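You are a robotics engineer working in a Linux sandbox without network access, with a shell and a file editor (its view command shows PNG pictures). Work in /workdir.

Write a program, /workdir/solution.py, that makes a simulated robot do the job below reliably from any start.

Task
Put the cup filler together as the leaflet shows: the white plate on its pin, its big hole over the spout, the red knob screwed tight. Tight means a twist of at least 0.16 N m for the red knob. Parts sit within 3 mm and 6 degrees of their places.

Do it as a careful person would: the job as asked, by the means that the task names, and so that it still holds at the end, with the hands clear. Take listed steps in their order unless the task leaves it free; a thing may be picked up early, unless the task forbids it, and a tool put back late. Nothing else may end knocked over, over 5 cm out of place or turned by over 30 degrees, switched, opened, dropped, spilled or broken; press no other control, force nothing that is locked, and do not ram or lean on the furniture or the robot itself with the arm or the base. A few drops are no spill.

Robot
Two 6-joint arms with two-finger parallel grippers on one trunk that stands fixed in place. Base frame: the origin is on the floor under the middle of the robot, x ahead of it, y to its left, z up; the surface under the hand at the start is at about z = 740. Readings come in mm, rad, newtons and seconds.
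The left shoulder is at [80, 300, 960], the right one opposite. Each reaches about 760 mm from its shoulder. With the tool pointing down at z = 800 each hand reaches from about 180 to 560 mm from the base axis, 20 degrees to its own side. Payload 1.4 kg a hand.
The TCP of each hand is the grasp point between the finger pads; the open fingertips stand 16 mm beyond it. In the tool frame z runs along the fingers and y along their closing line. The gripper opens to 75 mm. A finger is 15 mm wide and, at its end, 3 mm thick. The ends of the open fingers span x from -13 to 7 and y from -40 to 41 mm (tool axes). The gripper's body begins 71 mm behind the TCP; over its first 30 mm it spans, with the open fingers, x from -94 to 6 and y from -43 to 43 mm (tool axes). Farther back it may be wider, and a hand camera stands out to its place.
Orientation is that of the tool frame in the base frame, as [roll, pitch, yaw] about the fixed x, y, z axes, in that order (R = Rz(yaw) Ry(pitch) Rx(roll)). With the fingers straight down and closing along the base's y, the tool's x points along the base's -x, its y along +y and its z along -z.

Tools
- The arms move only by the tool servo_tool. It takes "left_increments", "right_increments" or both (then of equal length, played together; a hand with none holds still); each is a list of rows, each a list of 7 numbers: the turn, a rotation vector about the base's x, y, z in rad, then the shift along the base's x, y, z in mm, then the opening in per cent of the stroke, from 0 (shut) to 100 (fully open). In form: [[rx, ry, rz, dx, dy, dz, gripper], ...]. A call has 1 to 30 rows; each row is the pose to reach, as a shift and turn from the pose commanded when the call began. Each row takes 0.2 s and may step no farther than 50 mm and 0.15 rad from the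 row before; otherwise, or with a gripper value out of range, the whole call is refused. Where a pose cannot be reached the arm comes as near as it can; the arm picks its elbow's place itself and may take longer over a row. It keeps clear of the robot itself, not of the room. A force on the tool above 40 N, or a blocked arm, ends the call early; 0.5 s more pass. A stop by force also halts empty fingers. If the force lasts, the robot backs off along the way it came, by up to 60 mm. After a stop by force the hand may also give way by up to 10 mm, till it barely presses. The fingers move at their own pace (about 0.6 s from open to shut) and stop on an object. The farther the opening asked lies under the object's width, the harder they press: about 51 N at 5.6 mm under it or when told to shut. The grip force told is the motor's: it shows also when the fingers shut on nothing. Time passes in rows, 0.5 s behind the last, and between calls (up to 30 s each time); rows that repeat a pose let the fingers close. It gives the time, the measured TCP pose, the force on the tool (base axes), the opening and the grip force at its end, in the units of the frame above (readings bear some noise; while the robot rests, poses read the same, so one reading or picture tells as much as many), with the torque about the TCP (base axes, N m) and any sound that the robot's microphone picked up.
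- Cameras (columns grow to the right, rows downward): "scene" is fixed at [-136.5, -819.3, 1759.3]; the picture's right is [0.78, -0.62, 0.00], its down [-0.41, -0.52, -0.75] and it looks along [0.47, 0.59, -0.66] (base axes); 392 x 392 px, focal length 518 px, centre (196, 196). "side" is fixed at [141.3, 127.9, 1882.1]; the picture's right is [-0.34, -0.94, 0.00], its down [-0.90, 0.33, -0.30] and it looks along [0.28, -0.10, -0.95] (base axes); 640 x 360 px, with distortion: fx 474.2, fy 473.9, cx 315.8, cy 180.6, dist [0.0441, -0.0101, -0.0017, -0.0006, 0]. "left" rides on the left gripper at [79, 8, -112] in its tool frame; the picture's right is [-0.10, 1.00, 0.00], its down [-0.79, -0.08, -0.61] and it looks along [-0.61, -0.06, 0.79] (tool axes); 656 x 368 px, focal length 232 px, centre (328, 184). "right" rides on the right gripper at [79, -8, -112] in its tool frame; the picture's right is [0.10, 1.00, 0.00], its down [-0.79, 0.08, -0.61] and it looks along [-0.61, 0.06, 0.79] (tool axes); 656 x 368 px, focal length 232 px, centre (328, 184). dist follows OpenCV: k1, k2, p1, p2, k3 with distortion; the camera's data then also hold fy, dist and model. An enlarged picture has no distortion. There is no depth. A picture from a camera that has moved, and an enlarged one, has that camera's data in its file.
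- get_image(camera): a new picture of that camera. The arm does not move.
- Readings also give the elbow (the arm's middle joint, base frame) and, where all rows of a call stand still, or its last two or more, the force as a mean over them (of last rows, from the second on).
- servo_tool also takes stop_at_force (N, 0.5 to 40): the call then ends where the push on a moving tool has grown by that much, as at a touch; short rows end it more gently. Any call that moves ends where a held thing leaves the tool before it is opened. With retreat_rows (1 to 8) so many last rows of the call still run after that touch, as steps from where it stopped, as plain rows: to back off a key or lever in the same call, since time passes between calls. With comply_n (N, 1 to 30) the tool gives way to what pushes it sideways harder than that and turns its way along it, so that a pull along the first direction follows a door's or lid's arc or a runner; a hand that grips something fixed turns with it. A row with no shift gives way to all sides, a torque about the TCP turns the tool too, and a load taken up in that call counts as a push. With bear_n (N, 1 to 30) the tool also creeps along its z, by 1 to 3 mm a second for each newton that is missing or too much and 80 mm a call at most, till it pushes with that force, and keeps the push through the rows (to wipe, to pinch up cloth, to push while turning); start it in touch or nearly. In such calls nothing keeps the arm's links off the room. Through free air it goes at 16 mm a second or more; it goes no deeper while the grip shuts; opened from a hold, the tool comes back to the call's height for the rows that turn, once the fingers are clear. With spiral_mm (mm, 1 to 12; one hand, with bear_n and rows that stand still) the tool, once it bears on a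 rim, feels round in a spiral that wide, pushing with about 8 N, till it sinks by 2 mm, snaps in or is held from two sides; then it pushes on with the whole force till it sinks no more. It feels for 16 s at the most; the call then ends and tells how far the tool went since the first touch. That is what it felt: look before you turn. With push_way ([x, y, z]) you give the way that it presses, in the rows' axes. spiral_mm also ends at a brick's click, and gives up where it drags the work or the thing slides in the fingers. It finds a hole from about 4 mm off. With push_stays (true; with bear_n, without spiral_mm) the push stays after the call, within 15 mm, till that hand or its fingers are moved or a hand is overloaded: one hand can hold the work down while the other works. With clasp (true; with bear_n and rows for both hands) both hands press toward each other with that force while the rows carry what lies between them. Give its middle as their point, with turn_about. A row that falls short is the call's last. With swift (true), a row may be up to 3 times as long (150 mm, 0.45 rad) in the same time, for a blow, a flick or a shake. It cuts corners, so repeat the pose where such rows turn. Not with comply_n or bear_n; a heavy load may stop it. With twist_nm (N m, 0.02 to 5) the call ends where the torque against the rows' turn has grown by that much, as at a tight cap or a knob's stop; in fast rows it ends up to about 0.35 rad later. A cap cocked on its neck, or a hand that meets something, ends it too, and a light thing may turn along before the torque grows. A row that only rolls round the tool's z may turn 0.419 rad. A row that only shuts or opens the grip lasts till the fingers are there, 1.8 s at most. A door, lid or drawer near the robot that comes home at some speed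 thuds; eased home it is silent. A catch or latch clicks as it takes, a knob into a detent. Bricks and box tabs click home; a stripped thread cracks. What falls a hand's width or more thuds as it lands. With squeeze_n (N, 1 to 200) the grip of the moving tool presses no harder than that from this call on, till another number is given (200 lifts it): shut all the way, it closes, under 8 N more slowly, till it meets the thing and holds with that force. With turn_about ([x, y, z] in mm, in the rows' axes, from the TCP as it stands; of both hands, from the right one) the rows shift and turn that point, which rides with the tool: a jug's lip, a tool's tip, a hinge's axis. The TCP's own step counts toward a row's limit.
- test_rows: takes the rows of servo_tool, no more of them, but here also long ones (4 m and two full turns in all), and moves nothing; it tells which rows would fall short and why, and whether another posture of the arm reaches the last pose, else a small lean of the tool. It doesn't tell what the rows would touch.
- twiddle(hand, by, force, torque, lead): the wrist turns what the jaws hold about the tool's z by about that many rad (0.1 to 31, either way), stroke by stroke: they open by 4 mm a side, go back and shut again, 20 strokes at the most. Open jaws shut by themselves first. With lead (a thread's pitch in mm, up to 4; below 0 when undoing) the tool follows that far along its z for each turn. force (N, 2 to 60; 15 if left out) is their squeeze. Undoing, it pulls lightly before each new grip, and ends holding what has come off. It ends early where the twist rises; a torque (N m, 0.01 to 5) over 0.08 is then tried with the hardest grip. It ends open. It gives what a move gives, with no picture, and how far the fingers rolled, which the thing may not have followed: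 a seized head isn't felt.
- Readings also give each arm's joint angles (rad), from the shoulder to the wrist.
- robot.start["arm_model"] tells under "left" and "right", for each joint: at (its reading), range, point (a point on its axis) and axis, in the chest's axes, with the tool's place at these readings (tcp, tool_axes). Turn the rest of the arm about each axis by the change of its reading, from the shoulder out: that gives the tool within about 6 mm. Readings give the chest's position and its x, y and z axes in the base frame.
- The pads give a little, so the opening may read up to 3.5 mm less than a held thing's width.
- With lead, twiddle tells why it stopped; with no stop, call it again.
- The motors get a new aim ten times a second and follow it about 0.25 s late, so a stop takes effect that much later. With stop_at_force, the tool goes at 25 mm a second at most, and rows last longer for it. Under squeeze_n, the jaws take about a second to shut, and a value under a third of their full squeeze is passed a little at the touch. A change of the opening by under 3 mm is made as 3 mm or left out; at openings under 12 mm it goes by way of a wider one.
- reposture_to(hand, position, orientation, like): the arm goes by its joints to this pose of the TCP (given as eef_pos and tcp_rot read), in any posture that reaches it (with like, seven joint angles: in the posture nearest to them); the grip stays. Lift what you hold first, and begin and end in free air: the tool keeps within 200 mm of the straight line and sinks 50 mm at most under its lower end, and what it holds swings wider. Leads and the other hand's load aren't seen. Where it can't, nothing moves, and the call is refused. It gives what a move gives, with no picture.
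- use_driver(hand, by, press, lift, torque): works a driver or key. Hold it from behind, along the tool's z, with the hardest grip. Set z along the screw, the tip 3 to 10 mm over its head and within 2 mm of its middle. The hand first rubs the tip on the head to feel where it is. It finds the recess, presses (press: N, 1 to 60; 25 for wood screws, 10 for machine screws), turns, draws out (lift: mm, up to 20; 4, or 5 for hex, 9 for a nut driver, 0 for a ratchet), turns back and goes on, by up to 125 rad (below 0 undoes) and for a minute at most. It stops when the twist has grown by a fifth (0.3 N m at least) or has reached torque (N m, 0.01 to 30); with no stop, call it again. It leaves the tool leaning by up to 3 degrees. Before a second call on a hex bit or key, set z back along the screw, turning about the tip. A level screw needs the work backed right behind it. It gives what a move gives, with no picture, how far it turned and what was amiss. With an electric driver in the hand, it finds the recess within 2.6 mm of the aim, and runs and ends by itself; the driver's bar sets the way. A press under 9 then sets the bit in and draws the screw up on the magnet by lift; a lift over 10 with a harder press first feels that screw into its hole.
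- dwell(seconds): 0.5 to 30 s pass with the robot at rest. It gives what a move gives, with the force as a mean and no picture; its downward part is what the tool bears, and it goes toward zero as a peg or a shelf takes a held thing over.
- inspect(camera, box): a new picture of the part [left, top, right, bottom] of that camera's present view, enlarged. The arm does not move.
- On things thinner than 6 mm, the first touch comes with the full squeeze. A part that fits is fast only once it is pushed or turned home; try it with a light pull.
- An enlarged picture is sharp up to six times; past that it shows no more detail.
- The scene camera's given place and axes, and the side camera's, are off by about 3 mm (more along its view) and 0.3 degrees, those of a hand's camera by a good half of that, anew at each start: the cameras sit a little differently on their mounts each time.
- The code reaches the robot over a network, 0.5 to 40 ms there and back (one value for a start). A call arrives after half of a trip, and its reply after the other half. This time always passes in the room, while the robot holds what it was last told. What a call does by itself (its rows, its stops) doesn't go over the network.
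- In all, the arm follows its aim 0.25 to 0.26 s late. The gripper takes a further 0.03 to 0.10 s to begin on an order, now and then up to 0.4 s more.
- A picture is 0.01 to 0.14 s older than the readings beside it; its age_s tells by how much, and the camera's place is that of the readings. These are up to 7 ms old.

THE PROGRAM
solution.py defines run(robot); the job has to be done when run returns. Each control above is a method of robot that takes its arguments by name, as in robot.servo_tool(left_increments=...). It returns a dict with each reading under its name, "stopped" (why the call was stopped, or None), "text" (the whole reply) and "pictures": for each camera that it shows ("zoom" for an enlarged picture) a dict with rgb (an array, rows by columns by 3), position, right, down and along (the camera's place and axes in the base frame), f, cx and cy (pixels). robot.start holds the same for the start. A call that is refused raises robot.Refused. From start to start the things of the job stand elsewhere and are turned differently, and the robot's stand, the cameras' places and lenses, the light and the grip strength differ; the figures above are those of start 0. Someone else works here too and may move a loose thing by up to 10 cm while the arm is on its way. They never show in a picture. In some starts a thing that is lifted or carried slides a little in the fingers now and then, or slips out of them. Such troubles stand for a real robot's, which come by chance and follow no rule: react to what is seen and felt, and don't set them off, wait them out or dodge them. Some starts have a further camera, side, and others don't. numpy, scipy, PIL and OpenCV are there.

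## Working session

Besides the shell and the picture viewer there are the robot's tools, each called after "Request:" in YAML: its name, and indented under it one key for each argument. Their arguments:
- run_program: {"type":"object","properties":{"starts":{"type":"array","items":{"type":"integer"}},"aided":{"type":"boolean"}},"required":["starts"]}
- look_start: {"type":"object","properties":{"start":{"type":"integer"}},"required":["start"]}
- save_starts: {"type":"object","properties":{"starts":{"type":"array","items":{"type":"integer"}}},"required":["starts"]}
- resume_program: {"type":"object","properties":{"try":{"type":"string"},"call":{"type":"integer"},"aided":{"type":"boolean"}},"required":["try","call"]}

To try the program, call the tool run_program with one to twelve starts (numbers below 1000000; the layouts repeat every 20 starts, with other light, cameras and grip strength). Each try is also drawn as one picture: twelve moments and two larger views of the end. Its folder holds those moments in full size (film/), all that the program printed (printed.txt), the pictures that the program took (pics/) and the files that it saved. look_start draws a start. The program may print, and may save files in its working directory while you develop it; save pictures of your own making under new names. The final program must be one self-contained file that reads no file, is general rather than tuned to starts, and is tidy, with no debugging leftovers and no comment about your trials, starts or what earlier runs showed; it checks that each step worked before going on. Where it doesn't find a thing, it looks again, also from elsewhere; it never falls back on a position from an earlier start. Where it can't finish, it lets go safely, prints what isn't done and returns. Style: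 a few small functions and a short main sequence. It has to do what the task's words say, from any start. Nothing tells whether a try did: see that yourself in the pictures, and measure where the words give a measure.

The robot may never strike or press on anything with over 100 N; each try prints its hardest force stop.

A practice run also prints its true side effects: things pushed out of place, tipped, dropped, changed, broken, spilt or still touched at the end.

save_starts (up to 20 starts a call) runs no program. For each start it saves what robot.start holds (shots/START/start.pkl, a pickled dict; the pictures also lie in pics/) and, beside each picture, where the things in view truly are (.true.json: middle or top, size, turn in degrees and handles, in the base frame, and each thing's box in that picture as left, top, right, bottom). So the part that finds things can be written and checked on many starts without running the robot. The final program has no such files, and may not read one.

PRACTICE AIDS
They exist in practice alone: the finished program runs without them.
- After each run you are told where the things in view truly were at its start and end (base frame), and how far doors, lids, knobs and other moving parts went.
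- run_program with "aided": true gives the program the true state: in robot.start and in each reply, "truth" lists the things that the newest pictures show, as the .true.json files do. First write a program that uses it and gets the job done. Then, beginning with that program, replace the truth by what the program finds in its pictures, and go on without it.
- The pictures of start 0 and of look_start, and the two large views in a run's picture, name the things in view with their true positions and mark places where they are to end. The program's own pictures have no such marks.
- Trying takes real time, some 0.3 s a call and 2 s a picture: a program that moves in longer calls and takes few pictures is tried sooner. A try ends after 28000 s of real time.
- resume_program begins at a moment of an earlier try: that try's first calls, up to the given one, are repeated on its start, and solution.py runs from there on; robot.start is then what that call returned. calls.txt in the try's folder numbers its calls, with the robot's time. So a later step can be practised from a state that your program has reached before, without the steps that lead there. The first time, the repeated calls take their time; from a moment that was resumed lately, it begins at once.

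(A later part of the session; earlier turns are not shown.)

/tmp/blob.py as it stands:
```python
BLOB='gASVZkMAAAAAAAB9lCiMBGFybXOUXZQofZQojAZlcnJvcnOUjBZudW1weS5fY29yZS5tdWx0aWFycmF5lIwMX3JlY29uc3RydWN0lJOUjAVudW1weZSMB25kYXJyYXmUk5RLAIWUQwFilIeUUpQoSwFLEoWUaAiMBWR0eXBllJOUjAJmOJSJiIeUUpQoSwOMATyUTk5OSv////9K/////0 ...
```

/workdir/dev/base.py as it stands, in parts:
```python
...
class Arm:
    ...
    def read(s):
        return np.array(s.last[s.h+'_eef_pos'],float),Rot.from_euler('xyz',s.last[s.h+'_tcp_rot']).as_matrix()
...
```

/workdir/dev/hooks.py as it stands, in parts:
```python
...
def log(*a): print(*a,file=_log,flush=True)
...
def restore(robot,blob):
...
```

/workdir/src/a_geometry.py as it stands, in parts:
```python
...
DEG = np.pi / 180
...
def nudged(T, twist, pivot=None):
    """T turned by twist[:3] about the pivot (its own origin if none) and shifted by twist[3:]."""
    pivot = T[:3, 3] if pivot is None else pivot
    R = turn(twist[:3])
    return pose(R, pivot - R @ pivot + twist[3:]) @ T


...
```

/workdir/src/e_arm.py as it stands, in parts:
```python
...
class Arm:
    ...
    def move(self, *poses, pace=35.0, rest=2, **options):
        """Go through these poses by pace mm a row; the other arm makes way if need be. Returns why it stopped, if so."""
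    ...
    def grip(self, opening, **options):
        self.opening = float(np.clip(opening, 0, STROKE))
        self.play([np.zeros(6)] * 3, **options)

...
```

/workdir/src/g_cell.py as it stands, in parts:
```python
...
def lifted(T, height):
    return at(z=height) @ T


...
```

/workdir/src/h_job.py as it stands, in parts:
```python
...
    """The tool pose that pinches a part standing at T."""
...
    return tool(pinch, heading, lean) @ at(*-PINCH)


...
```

```bash
cd /workdir && cat src/f_scene.py src/g_cell.py
```

```text
# ---------------------------------------------------------------- finding things

GRID = np.mgrid[180:860:5, -640:640:5].reshape(2, -1).T.astype(float)
ON_TABLE = doubt(0.05, 10, 8, 0.1)


class Part(Body):
    def __init__(self, kind, T):
        super().__init__(kind.shape, T)
        self.kind, self.held = kind, None
        self.unsure(ON_TABLE)

    def unsure(self, doubt):
        self.doubt = doubt * (1, 1, 1 if self.kind.period else 1e-3, 1, 1, 1)


def upright(xy, yaw):
    """Poses on the table."""
    T = np.tile(at(z=TABLE), (len(xy), 1, 1))
    T[:, :2, 3], T[:, :3, :3] = xy, Rotation.from_rotvec(np.outer(yaw, UP)).as_matrix()
    return T


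def spot_machine(shot):
    """The machine as it stands before the shot's camera, found from the largest teal patch."""
    view = shot.views[0]
    r, g, b = np.moveaxis(view.smooth, 2, 0)
    teal = (g > 1.25 * r) & (b > 1.15 * r) & (b < 1.3 * g) & (g > 25) & view.free
    count, _, stats, middles = cv2.connectedComponentsWithStats(teal.astype(np.uint8))
    if count < 2 or stats[1:, 4].max() < 150:
        return None
    patch = 1 + stats[1:, 4].argmax()
    ray = shot.T[:3, :3] @ np.r_[(middles[patch] - view.centre) / view.f, 1]
    for area in (11000, 8000, 14000):
        way = ray * view.f * np.sqrt(area * norm(ray) / stats[patch, 4])
        machine = Body(MACHINE, at(*(shot.T[:3, 3] + way - (20, 0, 60))), doubt(7, 8, 12, 12))
        if locate_body(shot, machine, count=50000, along=0.1 * way) > 0.5:
            return machine
    return None


def table_colours(view, camera):
    """The picture's r, g and b relative to the table's."""
    Q = apply(inv(camera), np.c_[GRID[::7], np.full(len(GRID[::7]), TABLE)])
    index = view.index(view.pixels(Q))
    shown = view.free[index] & (Q[:, 2] > 50) & (GRID[::7, 0] > 280) & (GRID[::7, 0] < 700)
    return np.moveaxis(view.smooth / np.median(view.smooth[index][shown], axis=0), 2, 0)


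def spot_parts(shot, kind, colours, others):
    """Places on the table where the shot seems to show a part of this kind."""
    view, back = shot.views[0], inv(shot.T)
    mask = cv2.dilate((kind.colour(*colours) & view.free).astype(np.uint8), np.ones((3, 3)))
    near = cv2.dilate(mask, np.ones((25, 25))) & view.free
    Q = apply(back, np.c_[GRID, np.full(len(GRID), TABLE + kind.shape.height)])
    places = GRID[(near[view.index(view.pixels(Q))] > 0) & (Q[:, 2] > 50) & (norm(Q, axis=1) < 650)]
    yaws = np.arange(0, max(kind.period, 0.01), 6.5 / min(kind.size, 111 if kind is BRIDGE_KIND else 40))
    poses = back @ upright(np.repeat(places, len(yaws), 0), np.tile(yaws, len(places)))
    P, D = thinned(*kind.shape.tops, 70)
    coloured = mask[view.index(view.pixels(P[3::7] @ poses[:, :3, :3].transpose(0, 2, 1) + poses[:, None, :3, 3]))]
    poses, found = poses[coloured.mean(1) > 0.55], []
    support = view.support(poses, P, D, 4) if len(poses) else np.zeros(0)
    while len(poses) and support.max() > 0.06 and len(found) < kind.count + 2:
        part = Part(kind, shot.T @ poses[support.argmax()])
        apart = norm(poses[:, :3, 3] - poses[support.argmax(), :3, 3], axis=1) > 20
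        poses, support = poses[apart], support[apart]
        best_of(part, [part.T], shot, [part], others, (5, 3, 2, 1.6))
        found.append(part)
    return found
# ---------------------------------------------------------------- the work cell

# Camera places and aims for the left hand; the right hand's are mirrored.
LOOKOUTS = [((170, 250, 1080), (500, 80, 780)), ((300, 130, 1020), (560, 170, 760)), ((330, 420, 1050), (560, 220, 760)),
            ((210, 330, 1080), (380, 270, 740))]
FURTHER_LOOKOUTS = [((190, 150, 1080), (340, 20, 740)), ((380, 300, 1090), (640, 330, 740)),
                    ((200, 380, 1080), (370, 440, 740)), ((340, 120, 1090), (600, 60, 740))]
SEATED = doubt(0.3, 2, 0.6, 0.6)
IN_HAND = doubt(2, 2, 2, 2)


def lifted(T, height):
    return at(z=height) @ T


def check_hold(arm, part):
    if abs(arm.gap - part.kind.width) > 6 or arm.gap < 0.6:
        raise Trouble(f'the {part.kind.name} is not in the fingers')


def evidence(part):
    return (part.match - 0.4) * part.seen


class Cell:
    """The two arms and what they know of the things on the table."""

    def __init__(self, robot):
        left, right = self.arms = Arm(robot, 'left'), Arm(robot, 'right')
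        left.mate, right.mate = right, left
        self.machine, self.mounted, self.loose = None, [], []

    def built(self):
        return [self.machine, *self.mounted] if self.machine else []

    def things(self, but=None):
        return [thing for thing in self.built() + self.loose if thing is not but]

    # Moving about

    def clearances(self, T, gap, things, load=None):
        """How far the hand at T, with its load, stays from the table and from each thing."""
        P = gripper_skin(gap)
        slack = 0.06 * norm(P - PINCH, axis=1)
        if load:
            P = np.r_[P, apply(load.held, load.shape.P[::2])]
            slack = np.r_[slack, np.zeros(len(P) - len(slack))]
        P = apply(T, P)
        near = [thing for thing in things if norm(thing.T[:2, 3] - T[:2, 3]) < 340]
        return np.array([(P[:, 2] - TABLE - 1.5 * slack).min() + 5]
                        + [(thing.shape.distance(apply(inv(thing.T), P)) - slack).min() for thing in near])

    def headroom(self, arm, T, load, margin):
        """The lowest level, from T up, at which the hand and its load are clear of everything."""
        clear = (h for h in range(0, 240, 10)
                 if self.clearances(lifted(T, h), arm.gap, self.things(load), load).min() > margin)
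        return T[2, 3] + next(clear, 240)

    def travel(self, arm, goal, load=None):
        """Take the hand to the goal above whatever is in the way; a load is carried no higher than need be."""
        start, way = arm.T, twist_between(arm.T, goal)
        path = [nudged(start, way * t) for t in np.linspace(0, 1, int(norm((way * LEVER)[:5]) / 22) + 2)]
        if load:
            path[1:-1] = [lifted(T, min(start[2, 3], goal[2, 3]) - T[2, 3]) for T in path[1:-1]]
        levels = [self.headroom(arm, T, load, 18 if load else 24) for T in path]
        path = [lifted(T, min(max(levels[:i + 2]), max(levels[max(i - 1, 0):])) - T[2, 3]) for i, T in enumerate(path)]
        stopped = arm.move(*path, goal, pace=25 if load else 40, rest=2)
        if load:
            check_hold(arm, load)
        if stopped:
            raise Trouble(f'the {arm.hand} arm was stopped on its way')

    def park(self, arm):
        self.go_look(arm, LOOKOUTS[-1])

    def go_look(self, arm, lookout):
        self.travel(arm, arm.aimed(*(np.multiply(p, (1, arm.side, 1)) for p in lookout)))

    # Looking

    def locate(self, arm):
        """A shot whose camera is placed by the machine, or None; it also teaches the arm its errors."""
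        shot = arm.shot()
        if not arm.sightings:
            seen = spot_machine(shot)
            if seen is None:
                return None
            self.machine = self.machine or Body(MACHINE, at(*seen.T[:2, 3], TABLE, yaw_of(seen.T)))
            shot.T = self.machine.T @ inv(seen.T) @ shot.T
        elif locate_camera(shot, self.built(), self.loose) < 0.4:
            return None
        refine([shot], self.built(), self.loose, (2.5, 1.6), held=self.built())
        arm.sighted(shot.T @ inv(arm.mount), learn=shot.seen > 250)
        return shot

    def wanted(self, kind):
        return kind.count - sum(part.kind is kind for part in self.mounted)

    def sort_out(self, candidates):
        """Keep the best supported of the candidates that can stand side by side."""
        self.loose = []
        for part in sorted(candidates, key=evidence, reverse=True):
            inside = (thing.shape.distance(apply(inv(thing.T) @ part.T, part.shape.P)).min() < -2
                      or norm(thing.T[:3, 3] - part.T[:3, 3]) < 28 for thing in self.things())
            if sum(p.kind is part.kind for p in self.loose) < self.wanted(part.kind) and not any(inside):
                self.loose.append(part)

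    def spot(self, shot):
        """The loose parts that the shot shows clearly and nearly whole."""
        view = shot.views[0]
        colours = table_colours(view, shot.T)
        found = [part for kind in KINDS if self.wanted(kind) for part in spot_parts(shot, kind, colours, self.built())]
        return [part for part in found if part.match > 0.5 and part.seen > 50
                and view.free[view.index(view.pixels(apply(inv(shot.T) @ part.T, part.shape.P)))].mean() > 0.75]

    def survey(self):
        """Look over the table from several places until all loose parts are found."""
        candidates = []
        for count, lookout in enumerate(LOOKOUTS + FURTHER_LOOKOUTS, 1):
            for arm in self.arms:
                self.go_look(arm, lookout)
                shot = self.locate(arm)
                candidates += self.spot(shot) if shot else []
                self.park(arm)
            self.sort_out(candidates)
            if count >= len(LOOKOUTS) and len(self.loose) == sum(map(self.wanted, KINDS)):
                break
        if not all(arm.sightings for arm in self.arms):
            raise Trouble('the machine was not found')

    def relook(self, arm, part):
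        """Fit a loose part afresh from the hand that is about to take it. Returns whether it is still there."""
        shot, before, things = arm.shot(), part.T, self.things(part)
        part.unsure(ON_TABLE + doubt(1, 0, 0, 3))
        locate_body(shot, part, things, 15000)
        level = at(*part.T[:2, 3], TABLE, yaw_of(part.T))
        shot.T, part.T = level @ inv(part.T) @ shot.T, level
        shot.anchor = arm.T @ arm.mount
        part.unsure(ON_TABLE * 3)
        refine([shot], [part], things, (4, 2.5, 1.6))
        shot.views.append(arm.closeup(shot.T, part.pivot, 0.6 * part.kind.size + 25))
        refine([shot], [part], things, (4, 2.5, 1.6))
        if part.match < 0.42:
            part.T = before
            return False
        arm.sighted(shot.T @ inv(arm.mount))
        return True

    def watch(self, arm, part):
        """Fit the held part and the machine to fresh pictures from both hands."""
        helper, built = arm.mate, self.built()
        own, across = shots = [arm.shot(), helper.shot()]
        across.views[0].cover_gripper(inv(across.T) @ arm.T, arm.gap, 4)
        for spread in (1, 3):
            part.T = arm.T @ part.held
            part.unsure(IN_HAND * spread)
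            if locate_body(own, part, built, 3000 * spread ** 2) > 0.5:
                break
        part.unsure(IN_HAND)
        locate_camera(across, built, [part, *self.loose], 3000)
        place_hand(own, across, part, built, self.loose)
        for hand, shot in ((arm, own), (helper, across)):
            shot.views.append(hand.closeup(shot.T, apply(part.T, (0, 0, 5)), 0.5 * part.kind.size + 35))
        across.views[1].cover_gripper(inv(across.T) @ own.T @ inv(arm.mount), arm.gap)
        part.carrier = own
        refine(shots, built + [part], self.loose, (7, 4, 2.5, 1.6, 1.2))
        part.carrier = None
        for hand, shot in ((arm, own), (helper, across)):
            hand.sighted(shot.T @ inv(hand.mount), learn=shot.match > 0.55 and shot.seen > 400)
        part.held = inv(arm.T) @ part.T
        return shots
```

```bash
cd /workdir && cat src/h_job.py dev/hooks.py dev/x2.py dev/x4.py
```

```text
# ---------------------------------------------------------------- taking and placing

HEADINGS = np.arange(-105, 106, 7.5) * DEG
LEANS = np.arange(25, 76, 5) * DEG


def grasp(kind, T, heading, lean, side=1):
    """The tool pose that pinches a part standing at T."""
    pinch = apply(at(*T[:3, 3], heading), kind.spot * (1, side, 1))
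    return tool(pinch, heading, lean) @ at(*-PINCH)


def straddles(part, T):
    """Whether the half open fingers at T stay clear of the part."""
    return part.shape.distance(apply(inv(part.T) @ T, gripper_skin(part.kind.width + 10))).min() > 1.2


def strain(cell, arm, T, gap, things, rise):
    """A cost of working at T, and of rising from there, that grows as joints and obstacles come near their limits."""
    room = min(arm.room(T), arm.room(lifted(T, rise)))
    if room < 0.02:
        return np.inf
    free = np.min([cell.clearances(lifted(T, h), gap, things) for h in (0, 25)], axis=0)
    return np.inf if free.min() < 0 else (np.maximum(10 - free, 0) ** 2).sum() + (25 * max(0.35 - room, 0)) ** 2


def plan(cell, part, seat):
    """The easiest way to take the part to its seat: cost, arm, grasp in the part's frame, and the seat turned to suit."""
    kind, best = part.kind, (np.inf,)
    turned = wrap(yaw_of(seat) - yaw_of(part.T), kind.period) if kind.period else 0.0
    rise = max(TABLE + MACHINE.height + 20 - seat[2, 3], kind.gates[0] + 20)
    for arm in cell.arms:
        if arm.side * part.T[1, 3] < -130:
            continue
        for lean, side in ((lean, side) for lean in LEANS for side in ((1, -1) if kind.spot[1] else (1,))):
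            cost = (lean / DEG - 25) * 1.5
            if cost > best[0]:
                break
            takes = [grasp(kind, part.T, heading, lean, side) for heading in HEADINGS]
            taking = np.array([strain(cell, arm, T, kind.width + 19, cell.things(part), 70)
                               if straddles(part, T) else np.inf for T in takes])
            if np.isinf(taking.min()):
                continue
            headings = np.arange(-14, 15) * 7.5 * DEG + wrap(turned, 7.5 * DEG)
            placing = np.array([strain(cell, arm, lifted(grasp(kind, seat, heading, lean, side), 4), kind.width + 8,
                                       cell.built(), rise) for heading in headings])
            turns = headings - HEADINGS[:, None]
            fits = np.abs(wrap(turns - turned, kind.period)) < 0.01 if kind.period else True
            total = np.where(fits, cost + taking[:, None] + placing + np.abs(turns), np.inf)
            i, j = np.unravel_index(total.argmin(), total.shape)
            if total[i, j] < best[0]:
                best = total[i, j], arm, inv(part.T) @ takes[i], at(*seat[:3, 3], yaw_of(part.T) + turns[i, j])
    return best


def take(cell, arm, part, grip):
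    """Pinch the part and lift it. grip is the tool's pose in the part's frame."""
    kind, planned = part.kind, part.T
    over = kind.shape.height - kind.spot[2] + 7
    arm.opening = min(kind.width + 19, STROKE)
    cell.travel(arm, lifted(part.T @ grip, over + 35))
    for height in (over + 8, 0, 0, 0):
        if not cell.relook(arm, part) or norm((part.T - planned)[:3, 3]) > 25:
            raise Trouble(f'the {kind.name} is no longer where it was')
        goal = lifted(part.T @ grip, height)
        if height == 0 and (np.abs(twist_between(arm.T @ at(*PINCH), goal @ at(*PINCH))) < doubt(1.5, 3, 1.8, 1.2)).all():
            break
        arm.move(goal, pace=10)
    arm.grip(0)
    part.held = inv(arm.T) @ part.T
    check_hold(arm, part)
    arm.move(lifted(arm.T, 25), pace=10)
    check_hold(arm, part)


def post_helper(cell, arm, goal):
    """Bring the other hand's camera to where it sees the work from the side."""
    helper = arm.mate
    eye = goal[:3, 3] + (-120, 265 * helper.side, 150)
    cell.travel(helper, helper.aimed(eye, goal[:3, 3]))


def steer(cell, arm, part, goal, tolerance=0.7, tries=5):
    """Move the held part, by sight, until it is at the goal. Returns whether it got there."""
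    for count in range(tries + 1):
        miss = twist_between(part.T, goal())
        if (norm(miss[3:5]) < tolerance and abs(miss[5]) < 2.5 and norm(miss[:2]) < 1.0 * DEG
                and abs(miss[2]) * part.kind.size < 1.2):
            return True
        if count < tries:
            gain = 1 if norm(miss[3:]) > 3 else 0.6
            arm.move(nudged(part.T, gain * miss) @ inv(part.held), pace=8)
            cell.watch(arm, part)
    return False


def lower(cell, arm, part, seat, height):
    """Lower the held part to a height over its seat. Returns the height that it truly gets to."""
    arm.move(lifted(seat(), height) @ inv(part.held), pace=3)
    cell.watch(arm, part)
    return part.T[2, 3] - seat()[2, 3]


def carry(cell, arm, part, seat):
    """Bring the held part over its seat, under the eyes of both hands."""
    post_helper(cell, arm, lifted(seat(), part.kind.gates[0]))
    cell.travel(arm, lifted(seat(), part.kind.gates[0] + 15) @ inv(part.held), part)
    cell.watch(arm, part)


def insert(cell, arm, part, seat):
    """Lower the held part through its guides onto its seat, backing off where it sticks."""
    for gate in part.kind.gates:
        for _ in range(5):
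            steer(cell, arm, part, lambda: lifted(seat(), gate + 4))
            if lower(cell, arm, part, seat, max(gate - 6, 0)) < gate - 2.8:
                break
        else:
            raise Trouble(f'the {part.kind.name} does not go into its guide')
    for _ in range(3):
        if part.T[2, 3] - seat()[2, 3] < 1.5 or lower(cell, arm, part, seat, 0) < 1.5:
            return
    if part.T[2, 3] - seat()[2, 3] > 4:
        raise Trouble(f'the {part.kind.name} sticks above its seat')


def let_go(cell, arm, part):
    arm.grip(arm.gap + 10)
    arm.move(lifted(arm.T, 45), pace=12)


def seat_of(cell, kind):
    """The parent of the next seat for this kind of part, and the seat's pose on it."""
    find = lambda kind: next(part for part in cell.mounted if part.kind is kind)
    if kind is CUP_KIND:
        wheel, taken = find(WHEEL_KIND), [part.T[:2, 3] for part in cell.mounted if part.kind is kind]
        seats = [at(ARM * x, ARM * y, 6 - 21) for x, y in QUARTERS]
        seats = [seat for seat in seats if all(norm((wheel.T @ seat)[:2, 3] - xy) > 30 for xy in taken)]
        return wheel, max(seats, key=lambda seat: (wheel.T @ seat)[:2, 3] @ (1, 0.7))
    if kind is HOPPER_KIND:
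        return find(BRIDGE_KIND), at(z=24 - 12)
    return cell.machine, {SPOUT_KIND: at(-ARM, 0, 45.7), PLATE_KIND: at(z=105), WHEEL_KIND: at(z=127),
                          KNOB_KIND: at(z=148.9), BRIDGE_KIND: at(ARM, 0, 138.9)}[kind]


def mount(cell, kind):
    parent, seat = seat_of(cell, kind)
    plans = [(plan(cell, part, parent.T @ seat), part) for part in cell.loose if part.kind is kind]
    (cost, arm, grip, turned), part = min(plans, key=lambda p: p[0][0])
    seat = at(*seat[:3, 3], yaw_of(turned) - yaw_of(parent.T))
    cell.park(arm.mate)
    take(cell, arm, part, grip)
    cell.loose.remove(part)
    carry(cell, arm, part, lambda: parent.T @ seat)
    if kind is KNOB_KIND:
        return arm, part, lambda: parent.T @ seat
    insert(cell, arm, part, lambda: parent.T @ seat)
    let_go(cell, arm, part)
    part.T = part.anchor = parent.T @ seat
    part.unsure(SEATED)
    cell.mounted.append(part)
import pickle,time,traceback
from PIL import Image
np.set_printoptions(precision=1,suppress=True,linewidth=200)
_log=open('log.txt','w'); _n=[0]; _calls=[0]; _shots=[]
def log(*a): print(*a,file=_log,flush=True)
def tw(e): return f'w{np.round(e[:3]/DEG,1)} d{np.round(e[3:],1)}'
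def overlay(shot,view,bodies,others=(),text=''):
    im=view.rgb.copy()
    c,_=cv2.findContours((~view.free).astype(np.uint8),cv2.RETR_LIST,cv2.CHAIN_APPROX_SIMPLE)
    cv2.polylines(im,c,True,(255,255,0),1)
    for b in bodies:
        t=Track(b,shot,view,[*bodies,*others])
        if not len(t.P): continue
        t.search(2); g,w,_,_=t.misfit(1.6)
        for p,k in zip(t.origin,w): cv2.circle(im,tuple((p*8).astype(int)),7,(0,255,0) if k>.3 else(255,0,255),-1,cv2.LINE_AA,3)
    im=im[::-1,::-1].copy(); cv2.putText(im,text,(5,14),0,.45,(255,0,0),1,cv2.LINE_AA)
    return im
def dump(tag,shots,bodies,others=(),arms=()):
    _n[0]+=1; name=f'v{_n[0]:03d}'
    rows=[np.hstack(([overlay(s,v,bodies,others,name+' '+tag) for v in s.views if v.rgb.shape==(368,656,3)]+[np.zeros((368,656,3),np.uint8)]*2)[:2]) for s in shots]
    Image.fromarray(np.vstack(rows)).save(name+'.jpg',quality=88)
    pickle.dump(dict(tag=tag,shots=[(s.T,[(v.file,v.f,v.centre,np.packbits(v.free)) for v in s.views]) for s in shots],bodies=[(getattr(getattr(b,'kind',None),'name','machine'),b.T) for b in bodies],others=[(getattr(getattr(b,'kind',None),'name','machine'),b.T) for b in others]),open(name+'.pkl','wb'))
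    return name
def after(owner,name):
    def deco(f):
        old=getattr(owner,name) if owner else globals()[name]
        new=lambda *a,**k:f(old,*a,**k)
        setattr(owner,name,new) if owner else globals().__setitem__(name,new)
    return deco
@after(Arm,'view')
def _(old,s,pic):
    v=old(s,pic); v.file=(s.hand,_calls[0]); return v
@after(Arm,'play')
def _(old,s,tws,**k):
    r0=s.read; r=old(s,tws,**k); e=twist_between(nudged(r0,tws[-1]),s.read)
    log(f'    #{_calls[0]} {s.hand[0]} n{len(tws)} by {tw(tws[-1])} at {s.T[:3,3].round()} lag {e[3:]} F{s.force} M{s.torque} gap {s.gap} el {s.q[2]:.2f}',k or '',r or '',[l for l in s.reply['text'].split('\n') if not l.startswith(('left_','right_','chest','time','left joints','right joints','stops so far','stopped in'))] or '')
    return r
_last={}
@after(None,'refine')
def _(old,shots,bodies,others=(),*a,**k):
    _last.update(shots=shots,bodies=bodies,others=others); return old(shots,bodies,others,*a,**k)
@after(Cell,'relook')
def _(old,c,arm,part):
    T0,P0=arm.T,part.T; r=old(c,arm,part)
    log(f'  relook {dump("relook",**_last)} {r} {part.match:.2f}/{part.seen} part {tw(twist_between(P0,part.T))} arm {tw(twist_between(T0,arm.T))}'); return r
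@after(Cell,'watch')
def _(old,c,arm,part,*a,**k):
    T0,H0,O0=arm.T,part.held,arm.mate.T; t=time.process_time(); r=old(c,arm,part,*a,**k); t=time.process_time()-t
    parent,seat=seat_of(c,part.kind); S=parent.T@seat; e=twist_between(S,part.T); e[:3]=*np.cross(UP,part.T[:3,2])[:2],wrap(yaw_of(part.T)-yaw_of(S),part.kind.period or .001)
    log(f'  watch {dump("watch",**_last)} m{part.match:.2f}/{part.seen} cams',[f'{s.match:.2f}' for s in _last['shots']],f'OFF {tw(e)} | arm {tw(twist_between(T0,arm.T))} slip {tw(twist_between(T0@H0,T0@part.held))} obs {norm(twist_between(O0,arm.mate.T)[3:]):.1f} {t:.1f}s'); return r
@after(Cell,'survey')
def _(old,c,*a,**k):
    t=time.process_time()
    try: return old(c,*a,**k)
    finally: log('survey',f'{time.process_time()-t:.0f}s',c.machine and c.machine.T[:2,3],[(p.kind.name,*p.T[:2,3].round().tolist(),round(p.match.item(),2)) for p in c.loose])
@after(None,'plan')
def _(old,c,part,seat):
    t=time.process_time(); r=old(c,part,seat)
    if len(r)>1:
        h=lambda T:round(np.arctan2(-T[0,1],T[1,1])/DEG)
        log('plan',part.kind.name,part.T[:2,3],f'cost {r[0]:.0f}',r[1].hand,'lean',round(np.arccos(-r[2][2,2])/DEG),'head',h(part.T@r[2]),h(r[3]@r[2]),f'{time.process_time()-t:.1f}s')
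    else: log('plan',part.kind.name,part.T[:2,3],'none')
    return r
class Counted:
    def __init__(s,r): s.r=r; s.start=r.start; s.Refused=r.Refused
    def __getattr__(s,n):
        def f(**k): _calls[0]+=1; return getattr(s.r,n)(**k)
        return f

def snap(cell,tag):
    A=[{k:v for k,v in a.__dict__.items() if k in('errors','spread','sightings','leftover','opening')} for a in cell.arms]
    P=lambda L:[(p.kind.name,p.T,p.anchor,p.doubt,p.held) for p in L]
    pickle.dump(dict(arms=A,mounts=[a.mount for a in cell.arms],model=cell.arms[0].robot.start['arm_model'],machine=cell.machine.T,mounted=P(cell.mounted),loose=P(cell.loose),call=_calls[0]),open(f'snap_{tag}.pkl','wb'))
    log('SNAP',tag,_calls[0])
def restore(robot,blob):
    import base64; d=pickle.loads(base64.b64decode(blob)); r=Counted(robot); r.start=dict(robot.start,arm_model=d['model'])
    r.start['pictures']={h:robot.get_image(camera=h)['pictures'][h] for h in('left','right')}; _calls[0]=2
    cell=Cell(r)
    for a,s,m in zip(cell.arms,d['arms'],d['mounts']): a.__dict__.update(s); a.mount=m; a.take(r.start)
    cell.machine=Body(MACHINE,d['machine'])
    for L,ps in((cell.mounted,d['mounted']),(cell.loose,d['loose'])):
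        for n,T,an,do,he in ps:
            p=Part(next(k for k in KINDS if k.name==n),T); p.anchor,p.doubt,p.held=an,do,he; L.append(p)
    return cell
def run(robot):
    cell=Cell(Counted(robot))
    try:
        cell.survey()
        for i,kind in enumerate(KINDS[:4]+(CUP_KIND,)*3+KINDS[5:]):
            snap(cell,i)
            for k in range(3):
                try: mount(cell,kind); break
                except Trouble as e:
                    log('TROUBLE',e); print(e)
                    for a in cell.arms:
                        if a.opening==0: a.grip(a.gap+20); a.move(lifted(a.T,50))
                    cell.survey()
        for a in cell.arms: cell.park(a)
    except Exception: log(traceback.format_exc()); print(traceback.format_exc()[-300:])
def truth(cell):
    r=cell.arms[0].robot.get_image(camera='scene'); t=[(t['centre'],t['yaw'],t['tilt']) for t in r.get('truth',[]) if 'knob' in t['name']]
    if not t: r=cell.arms[0].robot.get_image(camera='left'); t=[(t['centre'],t['yaw'],t['tilt']) for t in r.get('truth',[]) if 'knob' in t['name']]
    log('TRUE',t)
def swing(arm,start,axis,angle,**k):
    return arm.move(*[nudged(start,np.r_[0,0,angle*t,0,0,0],axis) for t in np.linspace(0,1,int(abs(angle)/.1)+2)[1:]],**k)
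def run(robot):
    try:
        cell=restore(robot,BLOB)
        part=next(p for p in cell.loose if p.kind is KNOB_KIND); arm=cell.arms[0]; cell.park(cell.arms[1])
        h=np.arctan2(part.T[1,3]-300,part.T[0,3]-80); y=yaw_of(part.T)+22.5*DEG; h=y+np.round((h-y)/(45*DEG))*45*DEG
        grip=inv(part.T)@grasp(KNOB_KIND,part.T,h,40*DEG)
        take(cell,arm,part,grip); cell.loose.remove(part)
        S=cell.mounted[2].T@at(z=21.9); S=at(*S[:3,3],yaw_of(part.T)+15*DEG-h); seat=lambda:S
        carry(cell,arm,part,seat)
        steer(cell,arm,part,lambda:lifted(S,17),.5)
        log('LOW',lower(cell,arm,part,seat,7)); truth(cell)
        for i in range(3):
            swing(arm,arm.T,part.T[:3,3],-30*DEG); cell.watch(arm,part); truth(cell)
        z=part.T[2,3]-S[2,3]
        for i in range(28):
            arm.grip(42,squeeze_n=10); swing(arm,grasp(KNOB_KIND,lifted(S,z),-75*DEG,40*DEG),S[:3,3],90*DEG); arm.grip(0)
            if i%8==0: part.held=inv(arm.T)@at(*S[:2,3],S[2,3]+z,yaw_of(part.T)); cell.watch(arm,part)
            swing(arm,arm.T,S[:3,3],-90*DEG); z=max(z-.31,0)
            if i%8==0: cell.watch(arm,part); z=part.T[2,3]-S[2,3]
            if i%4==0 or i>20: truth(cell)
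            if i in(19,22): snap(cell,f'k{i}'); pickle.dump((part.T,part.held,S,z),open(f'knob{i}.pkl','wb'))
        arm.grip(42); arm.move(lifted(arm.T,40))
    except Exception: log(traceback.format_exc()); print(traceback.format_exc()[-300:])
```

```bash
cd /workdir; cat dev/rs.py dev/lg.py dev/sq.py dev/ed.py build.py; ls runs; cat runs/014_start1*/log.txt | tail -30 | cut -c1-230
```

```text
# rs.py RUN SNAP script: build a resume program with that snapshot
import sys,base64,subprocess,pickle
run,tag,script=sys.argv[1:4]; b=open(f'/workdir/runs/{run}/snap_{tag}.pkl','rb').read()
open('/tmp/blob.py','w').write('BLOB='+repr(base64.b64encode(b).decode())+'\n')
subprocess.run(['python3','build.py','dev/hooks.py','/tmp/blob.py',script],cwd='/workdir')
compile(open('/workdir/solution.py').read(),'s','exec'); print('call',pickle.loads(b)['call'])
import sys,re
# lg.py run kind[#k] [all]: the log of one mount
run,kind=sys.argv[1:3]; L=open(f'/workdir/runs/{run}/log.txt').read().split('\n')
secs=[];prev=False
for l in L:
    p=l.startswith('plan')
    if p and not prev: secs.append([])
    prev=p
    if secs: secs[-1].append(l)
for want in kind.split(','):
  name,_,k=want.partition('#')
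  for i,s in enumerate([s for s in secs if s[0].split()[1]==name]):
    if k and i!=int(k): continue
    on='all' in sys.argv
    for l in s:
        if 'watch' in l: on=True
        if not on and l.startswith('    #'): continue
        l=re.sub(r' +',' ',l).replace('[ ','[').replace(' ]',']').replace("'",'').replace(',','')
        l=re.sub(r' at \[[^]]*\]','',l); l=re.sub(r'\.(?=[] ])','',l); l=l.replace('-0 ','0 ').replace('-0]','0]')
        if 'short' in sys.argv:
            l=re.sub(r' \| arm w\[[^]]*\] d\[[^]]*\]','',l); l=re.sub(r' obs.*','',l); l=re.sub(r' by w\[[^]]*\]','',l); l=re.sub(r' M\[.*?\]','',l)
        print(l[:230])
import sys,re
for l in sys.stdin:
    l=re.sub(r' +',' ',l.rstrip()).replace('[ ','[').replace(' ]',']').replace("'",'').replace(',','')
    l=re.sub(r' at \[[^]]*\]','',l); l=re.sub(r'\.(?=[] ])','',l); l=l.replace('-0 ','0 ').replace('-0]','0]')
    l=re.sub(r' \| arm w\[[^]]*\] d\[[^]]*\]','',l); l=re.sub(r' obs.*','',l); l=re.sub(r' size.*? yaw','yaw',l);l=re.sub(r' foot_top.*','',l)
    print(l[:int(sys.argv[1]) if len(sys.argv)>1 else 200])
def sub(f,a,b,n=1):
    f='/workdir/'+f; s=open(f).read(); assert a in s,(f,a); assert n==0 or s.count(a)==n,(f,a,s.count(a)); open(f,'w').write(s.replace(a,b))
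def between(f,a,b,new):
    f='/workdir/'+f; s=open(f).read(); i=s.index(a); j=s.index(b,i) if b else len(s); open(f,'w').write(s[:i]+new+s[j:])
import glob,sys
parts=[open(f).read().strip('\n') for f in sorted(glob.glob('/workdir/src/[a-z]_*.py'))]+[open(f).read() for f in sys.argv[1:]]
open('/workdir/solution.py','w').write('\n\n\n'.join(parts).rstrip('\n')+'\n')
002_start0
003_start0
004_start0
005_start0
005_start1
006_start0
006_start1
006_start10
006_start2
006_start3
006_start4
007_start2
008_start0
008_start2
009_start2
009_start3
010_start0
010_start2
011_start0
012_start0
012_start1
012_start4
012_start5
012_start6
012_start7
013_start1
014_start1
SNAP k22 193
    #194 l n3 by w[0. 0. 0.] d[0. 0. 0.] at [523.  62. 908.] lag [-1.4 -0.3 -0.7] F[2.9, -1.1, 0.8] M[0.04, -0.01, 0.05] gap 42.2 el 1.02 {'squeeze_n': 10}  
    #195 l n18 by w[ 4.  -3.8 89.7] d[-0.7  1.6  4.3] at [519.  54. 912.] lag [-0.  -1.4  2.5] F[-2.2, 2.7, -1.0] M[-0.01, -0.03, -0.01] gap 42.2 el 1.02   
    #196 l n3 by w[0. 0. 0.] d[0. 0. 0.] at [519.  57. 912.] lag [-0.5  2.6 -0.5] F[1.9, -1.9, 2.8] M[-0.02, 0.06, 0.01] gap 29.4 el 1.02   
    #197 l n18 by w[ -4.    4.  -89.9] d[ 1.6 -2.4 -3.2] at [524.  62. 911.] lag [ 0.6 -0.2 -0.6] F[-3.6, 1.4, 0.2] M[0.06, -0.1, 0.17] gap 31.4 el 0.99   
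TRUE [([530.0, 40.0, 899.0], -74.0, 0)]
    #199 l n3 by w[0. 0. 0.] d[0. 0. 0.] at [525.  60. 912.] lag [ 0.5 -1.3  0.7] F[0.3, 0.2, 1.2] M[0.07, 0.03, 0.07] gap 42.4 el 0.98 {'squeeze_n': 10}  
    #200 l n18 by w[ 3.8 -4.3 89.3] d[-2.2  2.7  0.8] at [519.  53. 910.] lag [-0.4 -2.7  0.9] F[-2.7, 2.5, -1.3] M[-0.01, -0.02, -0.01] gap 42.4 el 1.04   
    #201 l n3 by w[0. 0. 0.] d[0. 0. 0.] at [518.  56. 908.] lag [-1.1  3.1 -1.9] F[2.4, -0.2, 1.7] M[-0.03, 0.07, -0.07] gap 31.7 el 1.04   
  watch v020 m0.61/164 cams ['0.74', '0.88'] OFF w[1.3 0.4 5.4] d[-0.9  0.2  0.4] | arm w[-0.1 -0.2 -0. ] d[-0.4  0.3 -0.4] slip w[ 1.4  0.6 -3.8] d[-0.2 -0.1  0.8] obs 0.5 1.0s
    #206 l n18 by w[ -4.2   4.2 -89.8] d[ 2.6 -0.5 -3.2] at [523.  65. 907.] lag [-0.2  1.2 -0.2] F[-6.7, 1.7, 1.1] M[0.03, -0.18, 0.2] gap 31.4 el 0.99   
  watch v021 m0.68/252 cams ['0.76', '0.85'] OFF w[ 0.   0.3 -1.3] d[ 0.1 -0.1  0.1] | arm w[0.2 0.1 0.1] d[0.4 0.2 0.2] slip w[-1.2  0.  -7.9] d[ 0.4 -2.3  0.1] obs 0.4 1.2s
TRUE [([530.0, 40.0, 899.0], -74.0, 0)]
    #212 l n3 by w[0. 0. 0.] d[0. 0. 0.] at [524.  64. 908.] lag [-0.1 -1.4 -0.1] F[-3.4, 1.7, 0.1] M[0.04, 0.08, 0.05] gap 42.4 el 0.99 {'squeeze_n': 10}  
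    #213 l n18 by w[ 4.5 -4.5 89.9] d[-0.8 -0.1  4.9] at [520.  53. 910.] lag [ 1.1 -2.1  0.5] F[-0.7, 1.8, -0.2] M[0.01, 0.0, 0.02] gap 42.4 el 1.03   
    #214 l n3 by w[0. 0. 0.] d[0. 0. 0.] at [519.  56. 910.] lag [-0.8  3.  -0.1] F[0.1, 0.7, -0.5] M[-0.03, 0.08, -0.02] gap 31.7 el 1.01   
    #215 l n18 by w[ -4.    3.9 -89.8] d[ 0.7 -3.  -3.4] at [527.  58. 909.] lag [ 3.1 -2.7 -0.2] F[-2.3, 0.1, -0.6] M[0.03, -0.05, 0.18] gap 31.3 el 1.01   
TRUE [([530.0, 40.0, 899.0], -74.0, 0)]
    #217 l n3 by w[0. 0. 0.] d[0. 0. 0.] at [525.  59. 908.] lag [-1.7  0.1 -0.9] F[3.5, -1.1, 0.3] M[-0.03, 0.0, 0.03] gap 42.2 el 1.00 {'squeeze_n': 10}  
    #218 l n18 by w[ 3.8 -3.4 90.2] d[-2.4  4.7  3.8] at [519.  55. 911.] lag [-0.1 -0.2  1.4] F[-2.4, 2.3, -0.8] M[-0.01, -0.05, -0.03] gap 42.2 el 1.04   
    #219 l n3 by w[0. 0. 0.] d[0. 0. 0.] at [518.  57. 909.] lag [-1.4  1.7 -1.4] F[-3.4, 2.8, -0.4] M[-0.01, -0.11, 0.03] gap 31.4 el 1.04   
    #220 l n18 by w[ -4.    3.9 -89.9] d[ 3.  -1.9 -3. ] at [523.  66. 909.] lag [-1.3  2.7 -0.3] F[-5.2, 2.2, 0.3] M[0.05, -0.04, 0.15] gap 31.3 el 0.99   
TRUE [([530.0, 40.0, 899.0], -74.0, 0)]
    #222 l n3 by w[0. 0. 0.] d[0. 0. 0.] at [524.  63. 909.] lag [ 1.2 -2.2  0.4] F[-2.9, 1.9, -0.5] M[0.05, 0.04, 0.02] gap 42.2 el 0.99 {'squeeze_n': 10}  
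    #223 l n18 by w[ 4.  -4.5 89.3] d[-1.4 -0.1  2.9] at [520.  53. 911.] lag [ 1.4 -2.9  1.2] F[-3.4, 1.9, -0.9] M[-0.01, 0.03, -0.03] gap 42.2 el 1.02   
    #224 l n3 by w[0. 0. 0.] d[0. 0. 0.] at [519.  56. 909.] lag [-1.2  3.7 -1.5] F[1.2, -0.2, 1.2] M[-0.01, 0.1, -0.08] gap 31.4 el 1.03   
    #225 l n18 by w[ -4.    3.9 -89.9] d[ 0.7 -2.8 -3.3] at [527.  59. 910.] lag [ 3.6 -2.6  1.6] F[-2.2, -0.1, -0.2] M[0.03, -0.02, 0.13] gap 31.2 el 0.99   
TRUE [([530.0, 40.0, 899.0], -74.0, 0)]
    #227 l n3 by w[0. 0. 0.] d[0. 0. 0.] at [527.  59. 910.] lag [-0.1  0.1  0. ] F[-1.5, 0.2, -0.8] M[0.01, -0.05, 0.05] gap 42.2 el 0.99   
    #228 l n4 by w[-0.  0.  0.] d[-0.   0.4 40. ] at [524.  60. 948.] lag [-3.1  0.8 -1.7] F[2.7, -0.9, -0.7] M[0.01, -0.04, 0.02] gap 42.2 el 0.81   
```

View /workdir/start0/pics/000_scene.png

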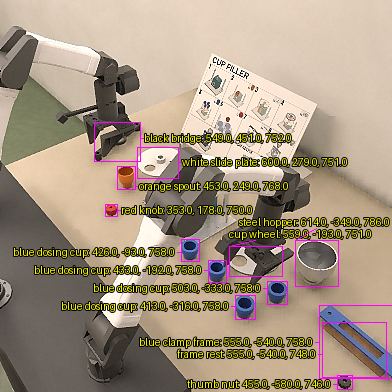

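```bash
cd /workdir && grep -E "TRUE|SNAP" runs/014_start1/log.txt | cut -c1-100 | tail -22; tail -5 runs/014_start1/calls.txt; sed -n '648,670p' runs/014_start1/calls.txt | cut -c1-150; ls runs/014_start1 | head -30; cat runs/014_start1/printed.txt | head
```

```text
TRUE [([530.0, 40.0, 907.0], -74.0, 0)]
TRUE [([530.0, 40.0, 907.0], -103.0, 0)]
TRUE [([530.0, 40.0, 907.0], -133.0, 0)]
TRUE [([530.0, 40.0, 906.0], -163.0, 0)]
TRUE [([530.0, 40.0, 906.0], 108.0, 0)]
TRUE [([530.0, 40.0, 905.0], 114.0, 0)]
TRUE [([530.0, 40.0, 904.0], 129.0, 0)]
TRUE [([530.0, 40.0, 902.0], 129.0, 0)]
TRUE [([530.0, 40.0, 901.0], 129.0, 0)]
SNAP k19 178
TRUE [([530.0, 40.0, 900.0], 130.0, 0)]
TRUE [([530.0, 40.0, 900.0], 39.0, 0)]
TRUE [([530.0, 40.0, 899.0], -51.0, 0)]
SNAP k22 193
TRUE [([530.0, 40.0, 899.0], -74.0, 0)]
TRUE [([530.0, 40.0, 899.0], -74.0, 0)]
TRUE [([530.0, 40.0, 899.0], -74.0, 0)]
TRUE [([530.0, 40.0, 899.0], -74.0, 0)]
TRUE [([530.0, 40.0, 899.0], -74.0, 0)]
697 807.8 s servo_tool
698 812.0 s servo_tool
699 812.0 s get_image
700 813.3 s servo_tool
701 814.6 s servo_tool
648 705.5 s servo_tool
649 709.6 s servo_tool
650 711.6 s servo_tool
651 715.7 s servo_tool
652 717.2 s servo_tool
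653 721.4 s servo_tool
654 723.5 s servo_tool
655 727.7 s servo_tool
656 727.7 s get_image
657 729.0 s servo_tool
658 733.2 s servo_tool
659 735.3 s servo_tool
660 739.5 s servo_tool
661 739.5 s get_image
662 740.9 s servo_tool
663 745.0 s servo_tool
664 747.1 s servo_tool
665 751.3 s servo_tool
666 751.3 s get_image
667 752.6 s servo_tool
668 756.8 s servo_tool
669 758.9 s servo_tool
670 763.1 s servo_tool
calls.txt
film
film.png
knob19.pkl
knob22.pkl
log.txt
pics
printed.txt
snap_k19.pkl
snap_k22.pkl
solution.py
v001.jpg
v001.pkl
v002.jpg
v002.pkl
v003.jpg
v003.pkl
v004.jpg
v004.pkl
v005.jpg
v005.pkl
v006.jpg
v006.pkl
v007.jpg
v007.pkl
v008.jpg
v008.pkl
v009.jpg
v009.pkl
v010.jpg
```

```bash
cd /workdir && grep -B12 -A22 "SNAP k19" runs/014_start1/log.txt | python3 dev/sq.py 150
```

```text
 #167 l n3 by w[0 0 0] d[0 0 0] lag [-0.3 -1 -0.2] F[-2.3 1.0 -1.0] M[-0.03 0.02 0.01] gap 42.2 el 0.98 {squeeze_n: 10}
 #168 l n18 by w[4.4 -4.1 89.9] d[-1.2 1.6 1.3] lag [0.3 0.2 0.8] F[-3.4 2.4 0.5] M[0.0 0.02 -0.01] gap 42.2 el 1.01
 #169 l n3 by w[0 0 0] d[0 0 0] lag [0 1.3 -0.9] F[2.3 -2.1 0.7] M[-0.03 0.04 0.01] gap 29.3 el 1.02
 #170 l n18 by w[-4 4 -89.9] d[1.2 -3.6 -3] lag [0.3 0.7 -0.4] F[-3.4 0.0 0.0] M[0.02 0.1 0.03] gap 29.3 el 1.00
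 #171 l n3 by w[0 0 0] d[0 0 0] lag [0.3 -0.1 0.1] F[-2.4 0.8 -0.4] M[0.07 -0.03 0.05] gap 42.2 el 0.98 {squeeze_n: 10}
 #172 l n18 by w[4 -4.4 89.6] d[-2.1 1.5 3.1] lag [-0.8 -2.1 0.8] F[-2.6 3.7 -0.7] M[-0.01 0.02 -0.03] gap 42.2 el 1.03
 #173 l n3 by w[0 0 0] d[0 0 0] lag [-0.6 2.6 -0.4] F[0.9 -0.1 0.2] M[-0.01 0.01 0.04] gap 29.4 el 1.02
 #174 l n18 by w[-4 4 -89.8] d[1.9 -0.9 -3.3] lag [0.8 -0.4 -0.4] F[-3.8 2.5 -0.1] M[0.05 0.0 0.05] gap 29.3 el 1.00
 #175 l n3 by w[0 0 0] d[0 0 0] lag [1 -1.7 -0.3] F[2.4 -0.8 0.4] M[0.05 0.0 0.02] gap 42.2 el 0.99 {squeeze_n: 10}
 #176 l n18 by w[4 -3.7 90.1] d[-2.3 2.4 3.3] lag [-0.8 -0.5 1.1] F[-2.6 3.1 0.2] M[0.03 0.01 0.0] gap 42.2 el 1.02
 #177 l n3 by w[0 0 0] d[0 0 0] lag [-0.2 1.8 -0.6] F[3.1 -2.8 0.9] M[0.04 0.04 0.02] gap 29.4 el 1.03
 #178 l n18 by w[-4 4 -89.9] d[2.2 -2 -3.1] lag [0.2 0.4 -0.4] F[-3.1 1.3 0.1] M[-0.03 -0.11 0.06] gap 29.3 el 0.98
SNAP k19 178
 #179 l n3 by w[0 0 0] d[0 0 0] lag [-0.3 -1.5 -0.6] F[-2.3 2.0 -0.7] M[0.01 0.0 0.03] gap 42.2 el 0.99 {squeeze_n: 10}
 #180 l n18 by w[4.2 -4.2 90.1] d[-1.1 1.8 3.3] lag [0.6 -0.6 0.3] F[-5.7 4.2 -1.1] M[-0.01 -0.05 -0.01] gap 42.2 el 1.00
 #181 l n3 by w[0 0 0] d[0 0 0] lag [-0.5 1.4 -0.5] F[0.9 -0.7 0.4] M[-0.08 -0.02 0.0] gap 29.3 el 1.00
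 #182 l n18 by w[-4 4 -89.8] d[0.6 -2.5 -3.3] lag [1 0.1 -0.2] F[-2.8 0.6 -0.2] M[0.01 0.08 0.06] gap 29.3 el 1.01
TRUE [([530.0 40.0 900.0] 130.0 0)]
 #184 l n3 by w[0 0 0] d[0 0 0] lag [-1 0 -0.4] F[1.5 -1.2 0.5] M[0.02 0.01 0.02] gap 42.2 el 1.02 {squeeze_n: 10}
 #185 l n18 by w[3.8 -4.1 89.3] d[-0.7 1.6 3.8] lag [-0.5 -1.2 3.5] F[3.6 -2.8 -0.1] M[0.0 0.06 -0.03] gap 42.2 el 1.01
 #186 l n3 by w[0 0 0] d[0 0 0] lag [-1.2 1.7 -1.9] F[-2.0 2.5 0.0] M[-0.09 -0.01 -0.01] gap 29.4 el 1.03
 #187 l n18 by w[-4 4 -89.9] d[2 -0.5 -3.1] lag [1.3 0.2 -0.1] F[-4.0 0.8 -0.5] M[-0.02 -0.09 0.05] gap 29.3 el 0.98
TRUE [([530.0 40.0 900.0] 39.0 0)]
 #189 l n3 by w[0 0 0] d[0 0 0] lag [0.1 -1.1 0.4] F[-2.7 0.7 0.2] M[0.06 0.03 0.0] gap 42.2 el 0.98 {squeeze_n: 10}
 #190 l n18 by w[3.9 -4.2 90.2] d[-1.7 0.9 0.8] lag [0.3 -0.4 1.1] F[-3.1 2.1 -0.2] M[0.02 0.0 -0.04] gap 42.2 el 1.03
 #191 l n3 by w[0 0 0] d[0 0 0] lag [0 1.5 -1.4] F[3.4 -1.6 0.3] M[0.06 0.02 0.0] gap 29.3 el 1.03
 #192 l n18 by w[-4 4 -89.8] d[0.8 -3.1 -3.2] lag [1 0.7 -0.4] F[-2.5 0.3 0.6] M[0.02 0.0 0.11] gap 29.3 el 1.02
TRUE [([530.0 40.0 899.0] -51.0 0)]
SNAP k22 193
 #194 l n3 by w[0 0 0] d[0 0 0] lag [-1.4 -0.3 -0.7] F[2.9 -1.1 0.8] M[0.04 -0.01 0.05] gap 42.2 el 1.02 {squeeze_n: 10}
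 #195 l n18 by w[4 -3.8 89.7] d[-0.7 1.6 4.3] lag [0 -1.4 2.5] F[-2.2 2.7 -1.0] M[-0.01 -0.03 -0.01] gap 42.2 el 1.02
 #196 l n3 by w[0 0 0] d[0 0 0] lag [-0.5 2.6 -0.5] F[1.9 -1.9 2.8] M[-0.02 0.06 0.01] gap 29.4 el 1.02
 #197 l n18 by w[-4 4 -89.9] d[1.6 -2.4 -3.2] lag [0.6 -0.2 -0.6] F[-3.6 1.4 0.2] M[0.06 -0.1 0.17] gap 31.4 el 0.99
TRUE [([530.0 40.0 899.0] -74.0 0)]
 #199 l n3 by w[0 0 0] d[0 0 0] lag [0.5 -1.3 0.7] F[0.3 0.2 1.2] M[0.07 0.03 0.07] gap 42.4 el 0.98 {squeeze_n: 10}
```

```bash
cd /workdir && cat > dev/x5.py <<'EOF'
def truth(cell):
    r=cell.arms[0].robot.get_image(camera='scene'); t=[(t['centre'],t['yaw'],t['tilt']) for t in r.get('truth',[]) if 'knob' in t['name']]
    if not t: r=cell.arms[0].robot.get_image(camera='left'); t=[(t['centre'],t['yaw'],t['tilt']) for t in r.get('truth',[]) if 'knob' in t['name']]
    log('TRUE',t)
def swing(arm,start,axis,angle,**k):
    return arm.move(*[nudged(start,np.r_[0,0,angle*t,0,0,0],axis) for t in np.linspace(0,1,int(abs(angle)/.1)+2)[1:]],**k)
def run(robot):
    try:
        cell=restore(robot,BLOB); arm=cell.arms[0]
        import base64; T,held,S,z=pickle.loads(base64.b64decode(KNOB_BLOB))
        for i in range(6):
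            arm.grip(42,squeeze_n=200 if i>=2 else 10); swing(arm,grasp(KNOB_KIND,lifted(S,z),-75*DEG,40*DEG),S[:3,3],90*DEG); arm.grip(0)
            if i<2: swing(arm,arm.T,S[:3,3],-90*DEG); truth(cell)
            else:
                T0=arm.T
                for k in range(1,10):
                    arm.move(nudged(T0,np.r_[0,0,-k*10*DEG,0,0,0],S[:3,3]),rest=2); truth(cell)
            z=max(z-.31,0)
        arm.grip(42); arm.move(lifted(arm.T,40))
    except Exception: log(traceback.format_exc()); print(traceback.format_exc()[-300:])
EOF
python3 - <<'EOF'
import base64
s=open('/workdir/dev/x5.py').read()
open('/tmp/x5.py','w').write('KNOB_BLOB='+repr(base64.b64encode(open('/workdir/runs/014_start1/knob19.pkl','rb').read()).decode())+'\n'+s)
EOF
python3 dev/rs.py 014_start1 k19 /tmp/x5.py
```

```text
call 178
```

Request:
resume_program:
  try: "014_start1"
  call: 651
  aided: true

```text
start 1: the program ran to its end; ended at 821 s after 98 calls; force stops 0; side effects: none; picture: runs/015_start1/film.png
truly, at the start (base frame, mm): orange spout middle [415.0, 204.0, 768.0], turned -60.0 degrees; white slide plate middle [592.0, 246.0, 751.0], turned -102.0 degrees; cup wheel middle [611.0, -173.0, 751.0], turned -79.0 degrees; blue dosing cup middle [397.0, -33.0, 758.0], turned -79.0 degrees; blue dosing cup middle [370.0, -204.0, 758.0], turned -110.0 degrees; blue dosing cup middle [477.0, -214.0, 758.0], turned -80.0 degrees; blue dosing cup middle [552.0, -330.0, 758.0], turned -75.0 degrees; black bridge middle [459.0, 454.0, 752.0], turned 24.0 degrees; steel hopper middle [702.0, -365.0, 786.0], turned -88.0 degrees; red knob middle [326.0, 279.0, 750.0], turned -107.0 degrees; blue clamp frame middle [555.0, -540.0, 758.0],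 turned -90.0 degrees; thumb nut middle [455.0, -580.0, 746.0], turned -90.0 degrees; frame rest middle [555.0, -540.0, 748.0], turned -90.0 degrees
truly, at the end (base frame, mm): orange spout middle [482.0, 39.0, 814.0], turned -61.0 degrees; white slide plate middle [531.0, 40.0, 856.0], turned -90.0 degrees; cup wheel middle [530.0, 40.0, 878.0], turned -89.0 degrees; blue dosing cup middle [577.0, 41.0, 870.0], turned -78.0 degrees; blue dosing cup middle [482.0, 38.0, 870.0], turned -109.0 degrees; blue dosing cup middle [530.0, -9.0, 870.0], turned -79.0 degrees; blue dosing cup middle [528.0, 88.0, 870.0], turned -75.0 degrees; black bridge middle [459.0, 454.0, 752.0], turned 24.0 degrees; steel hopper middle [702.0, -365.0, 786.0], turned -88.0 degrees; red knob middle [530.0, 40.0, 899.0], turned -74.0 degrees; cup filler leaflet middle [853.0, -16.0, 873.0], turned -83.0 degrees
```

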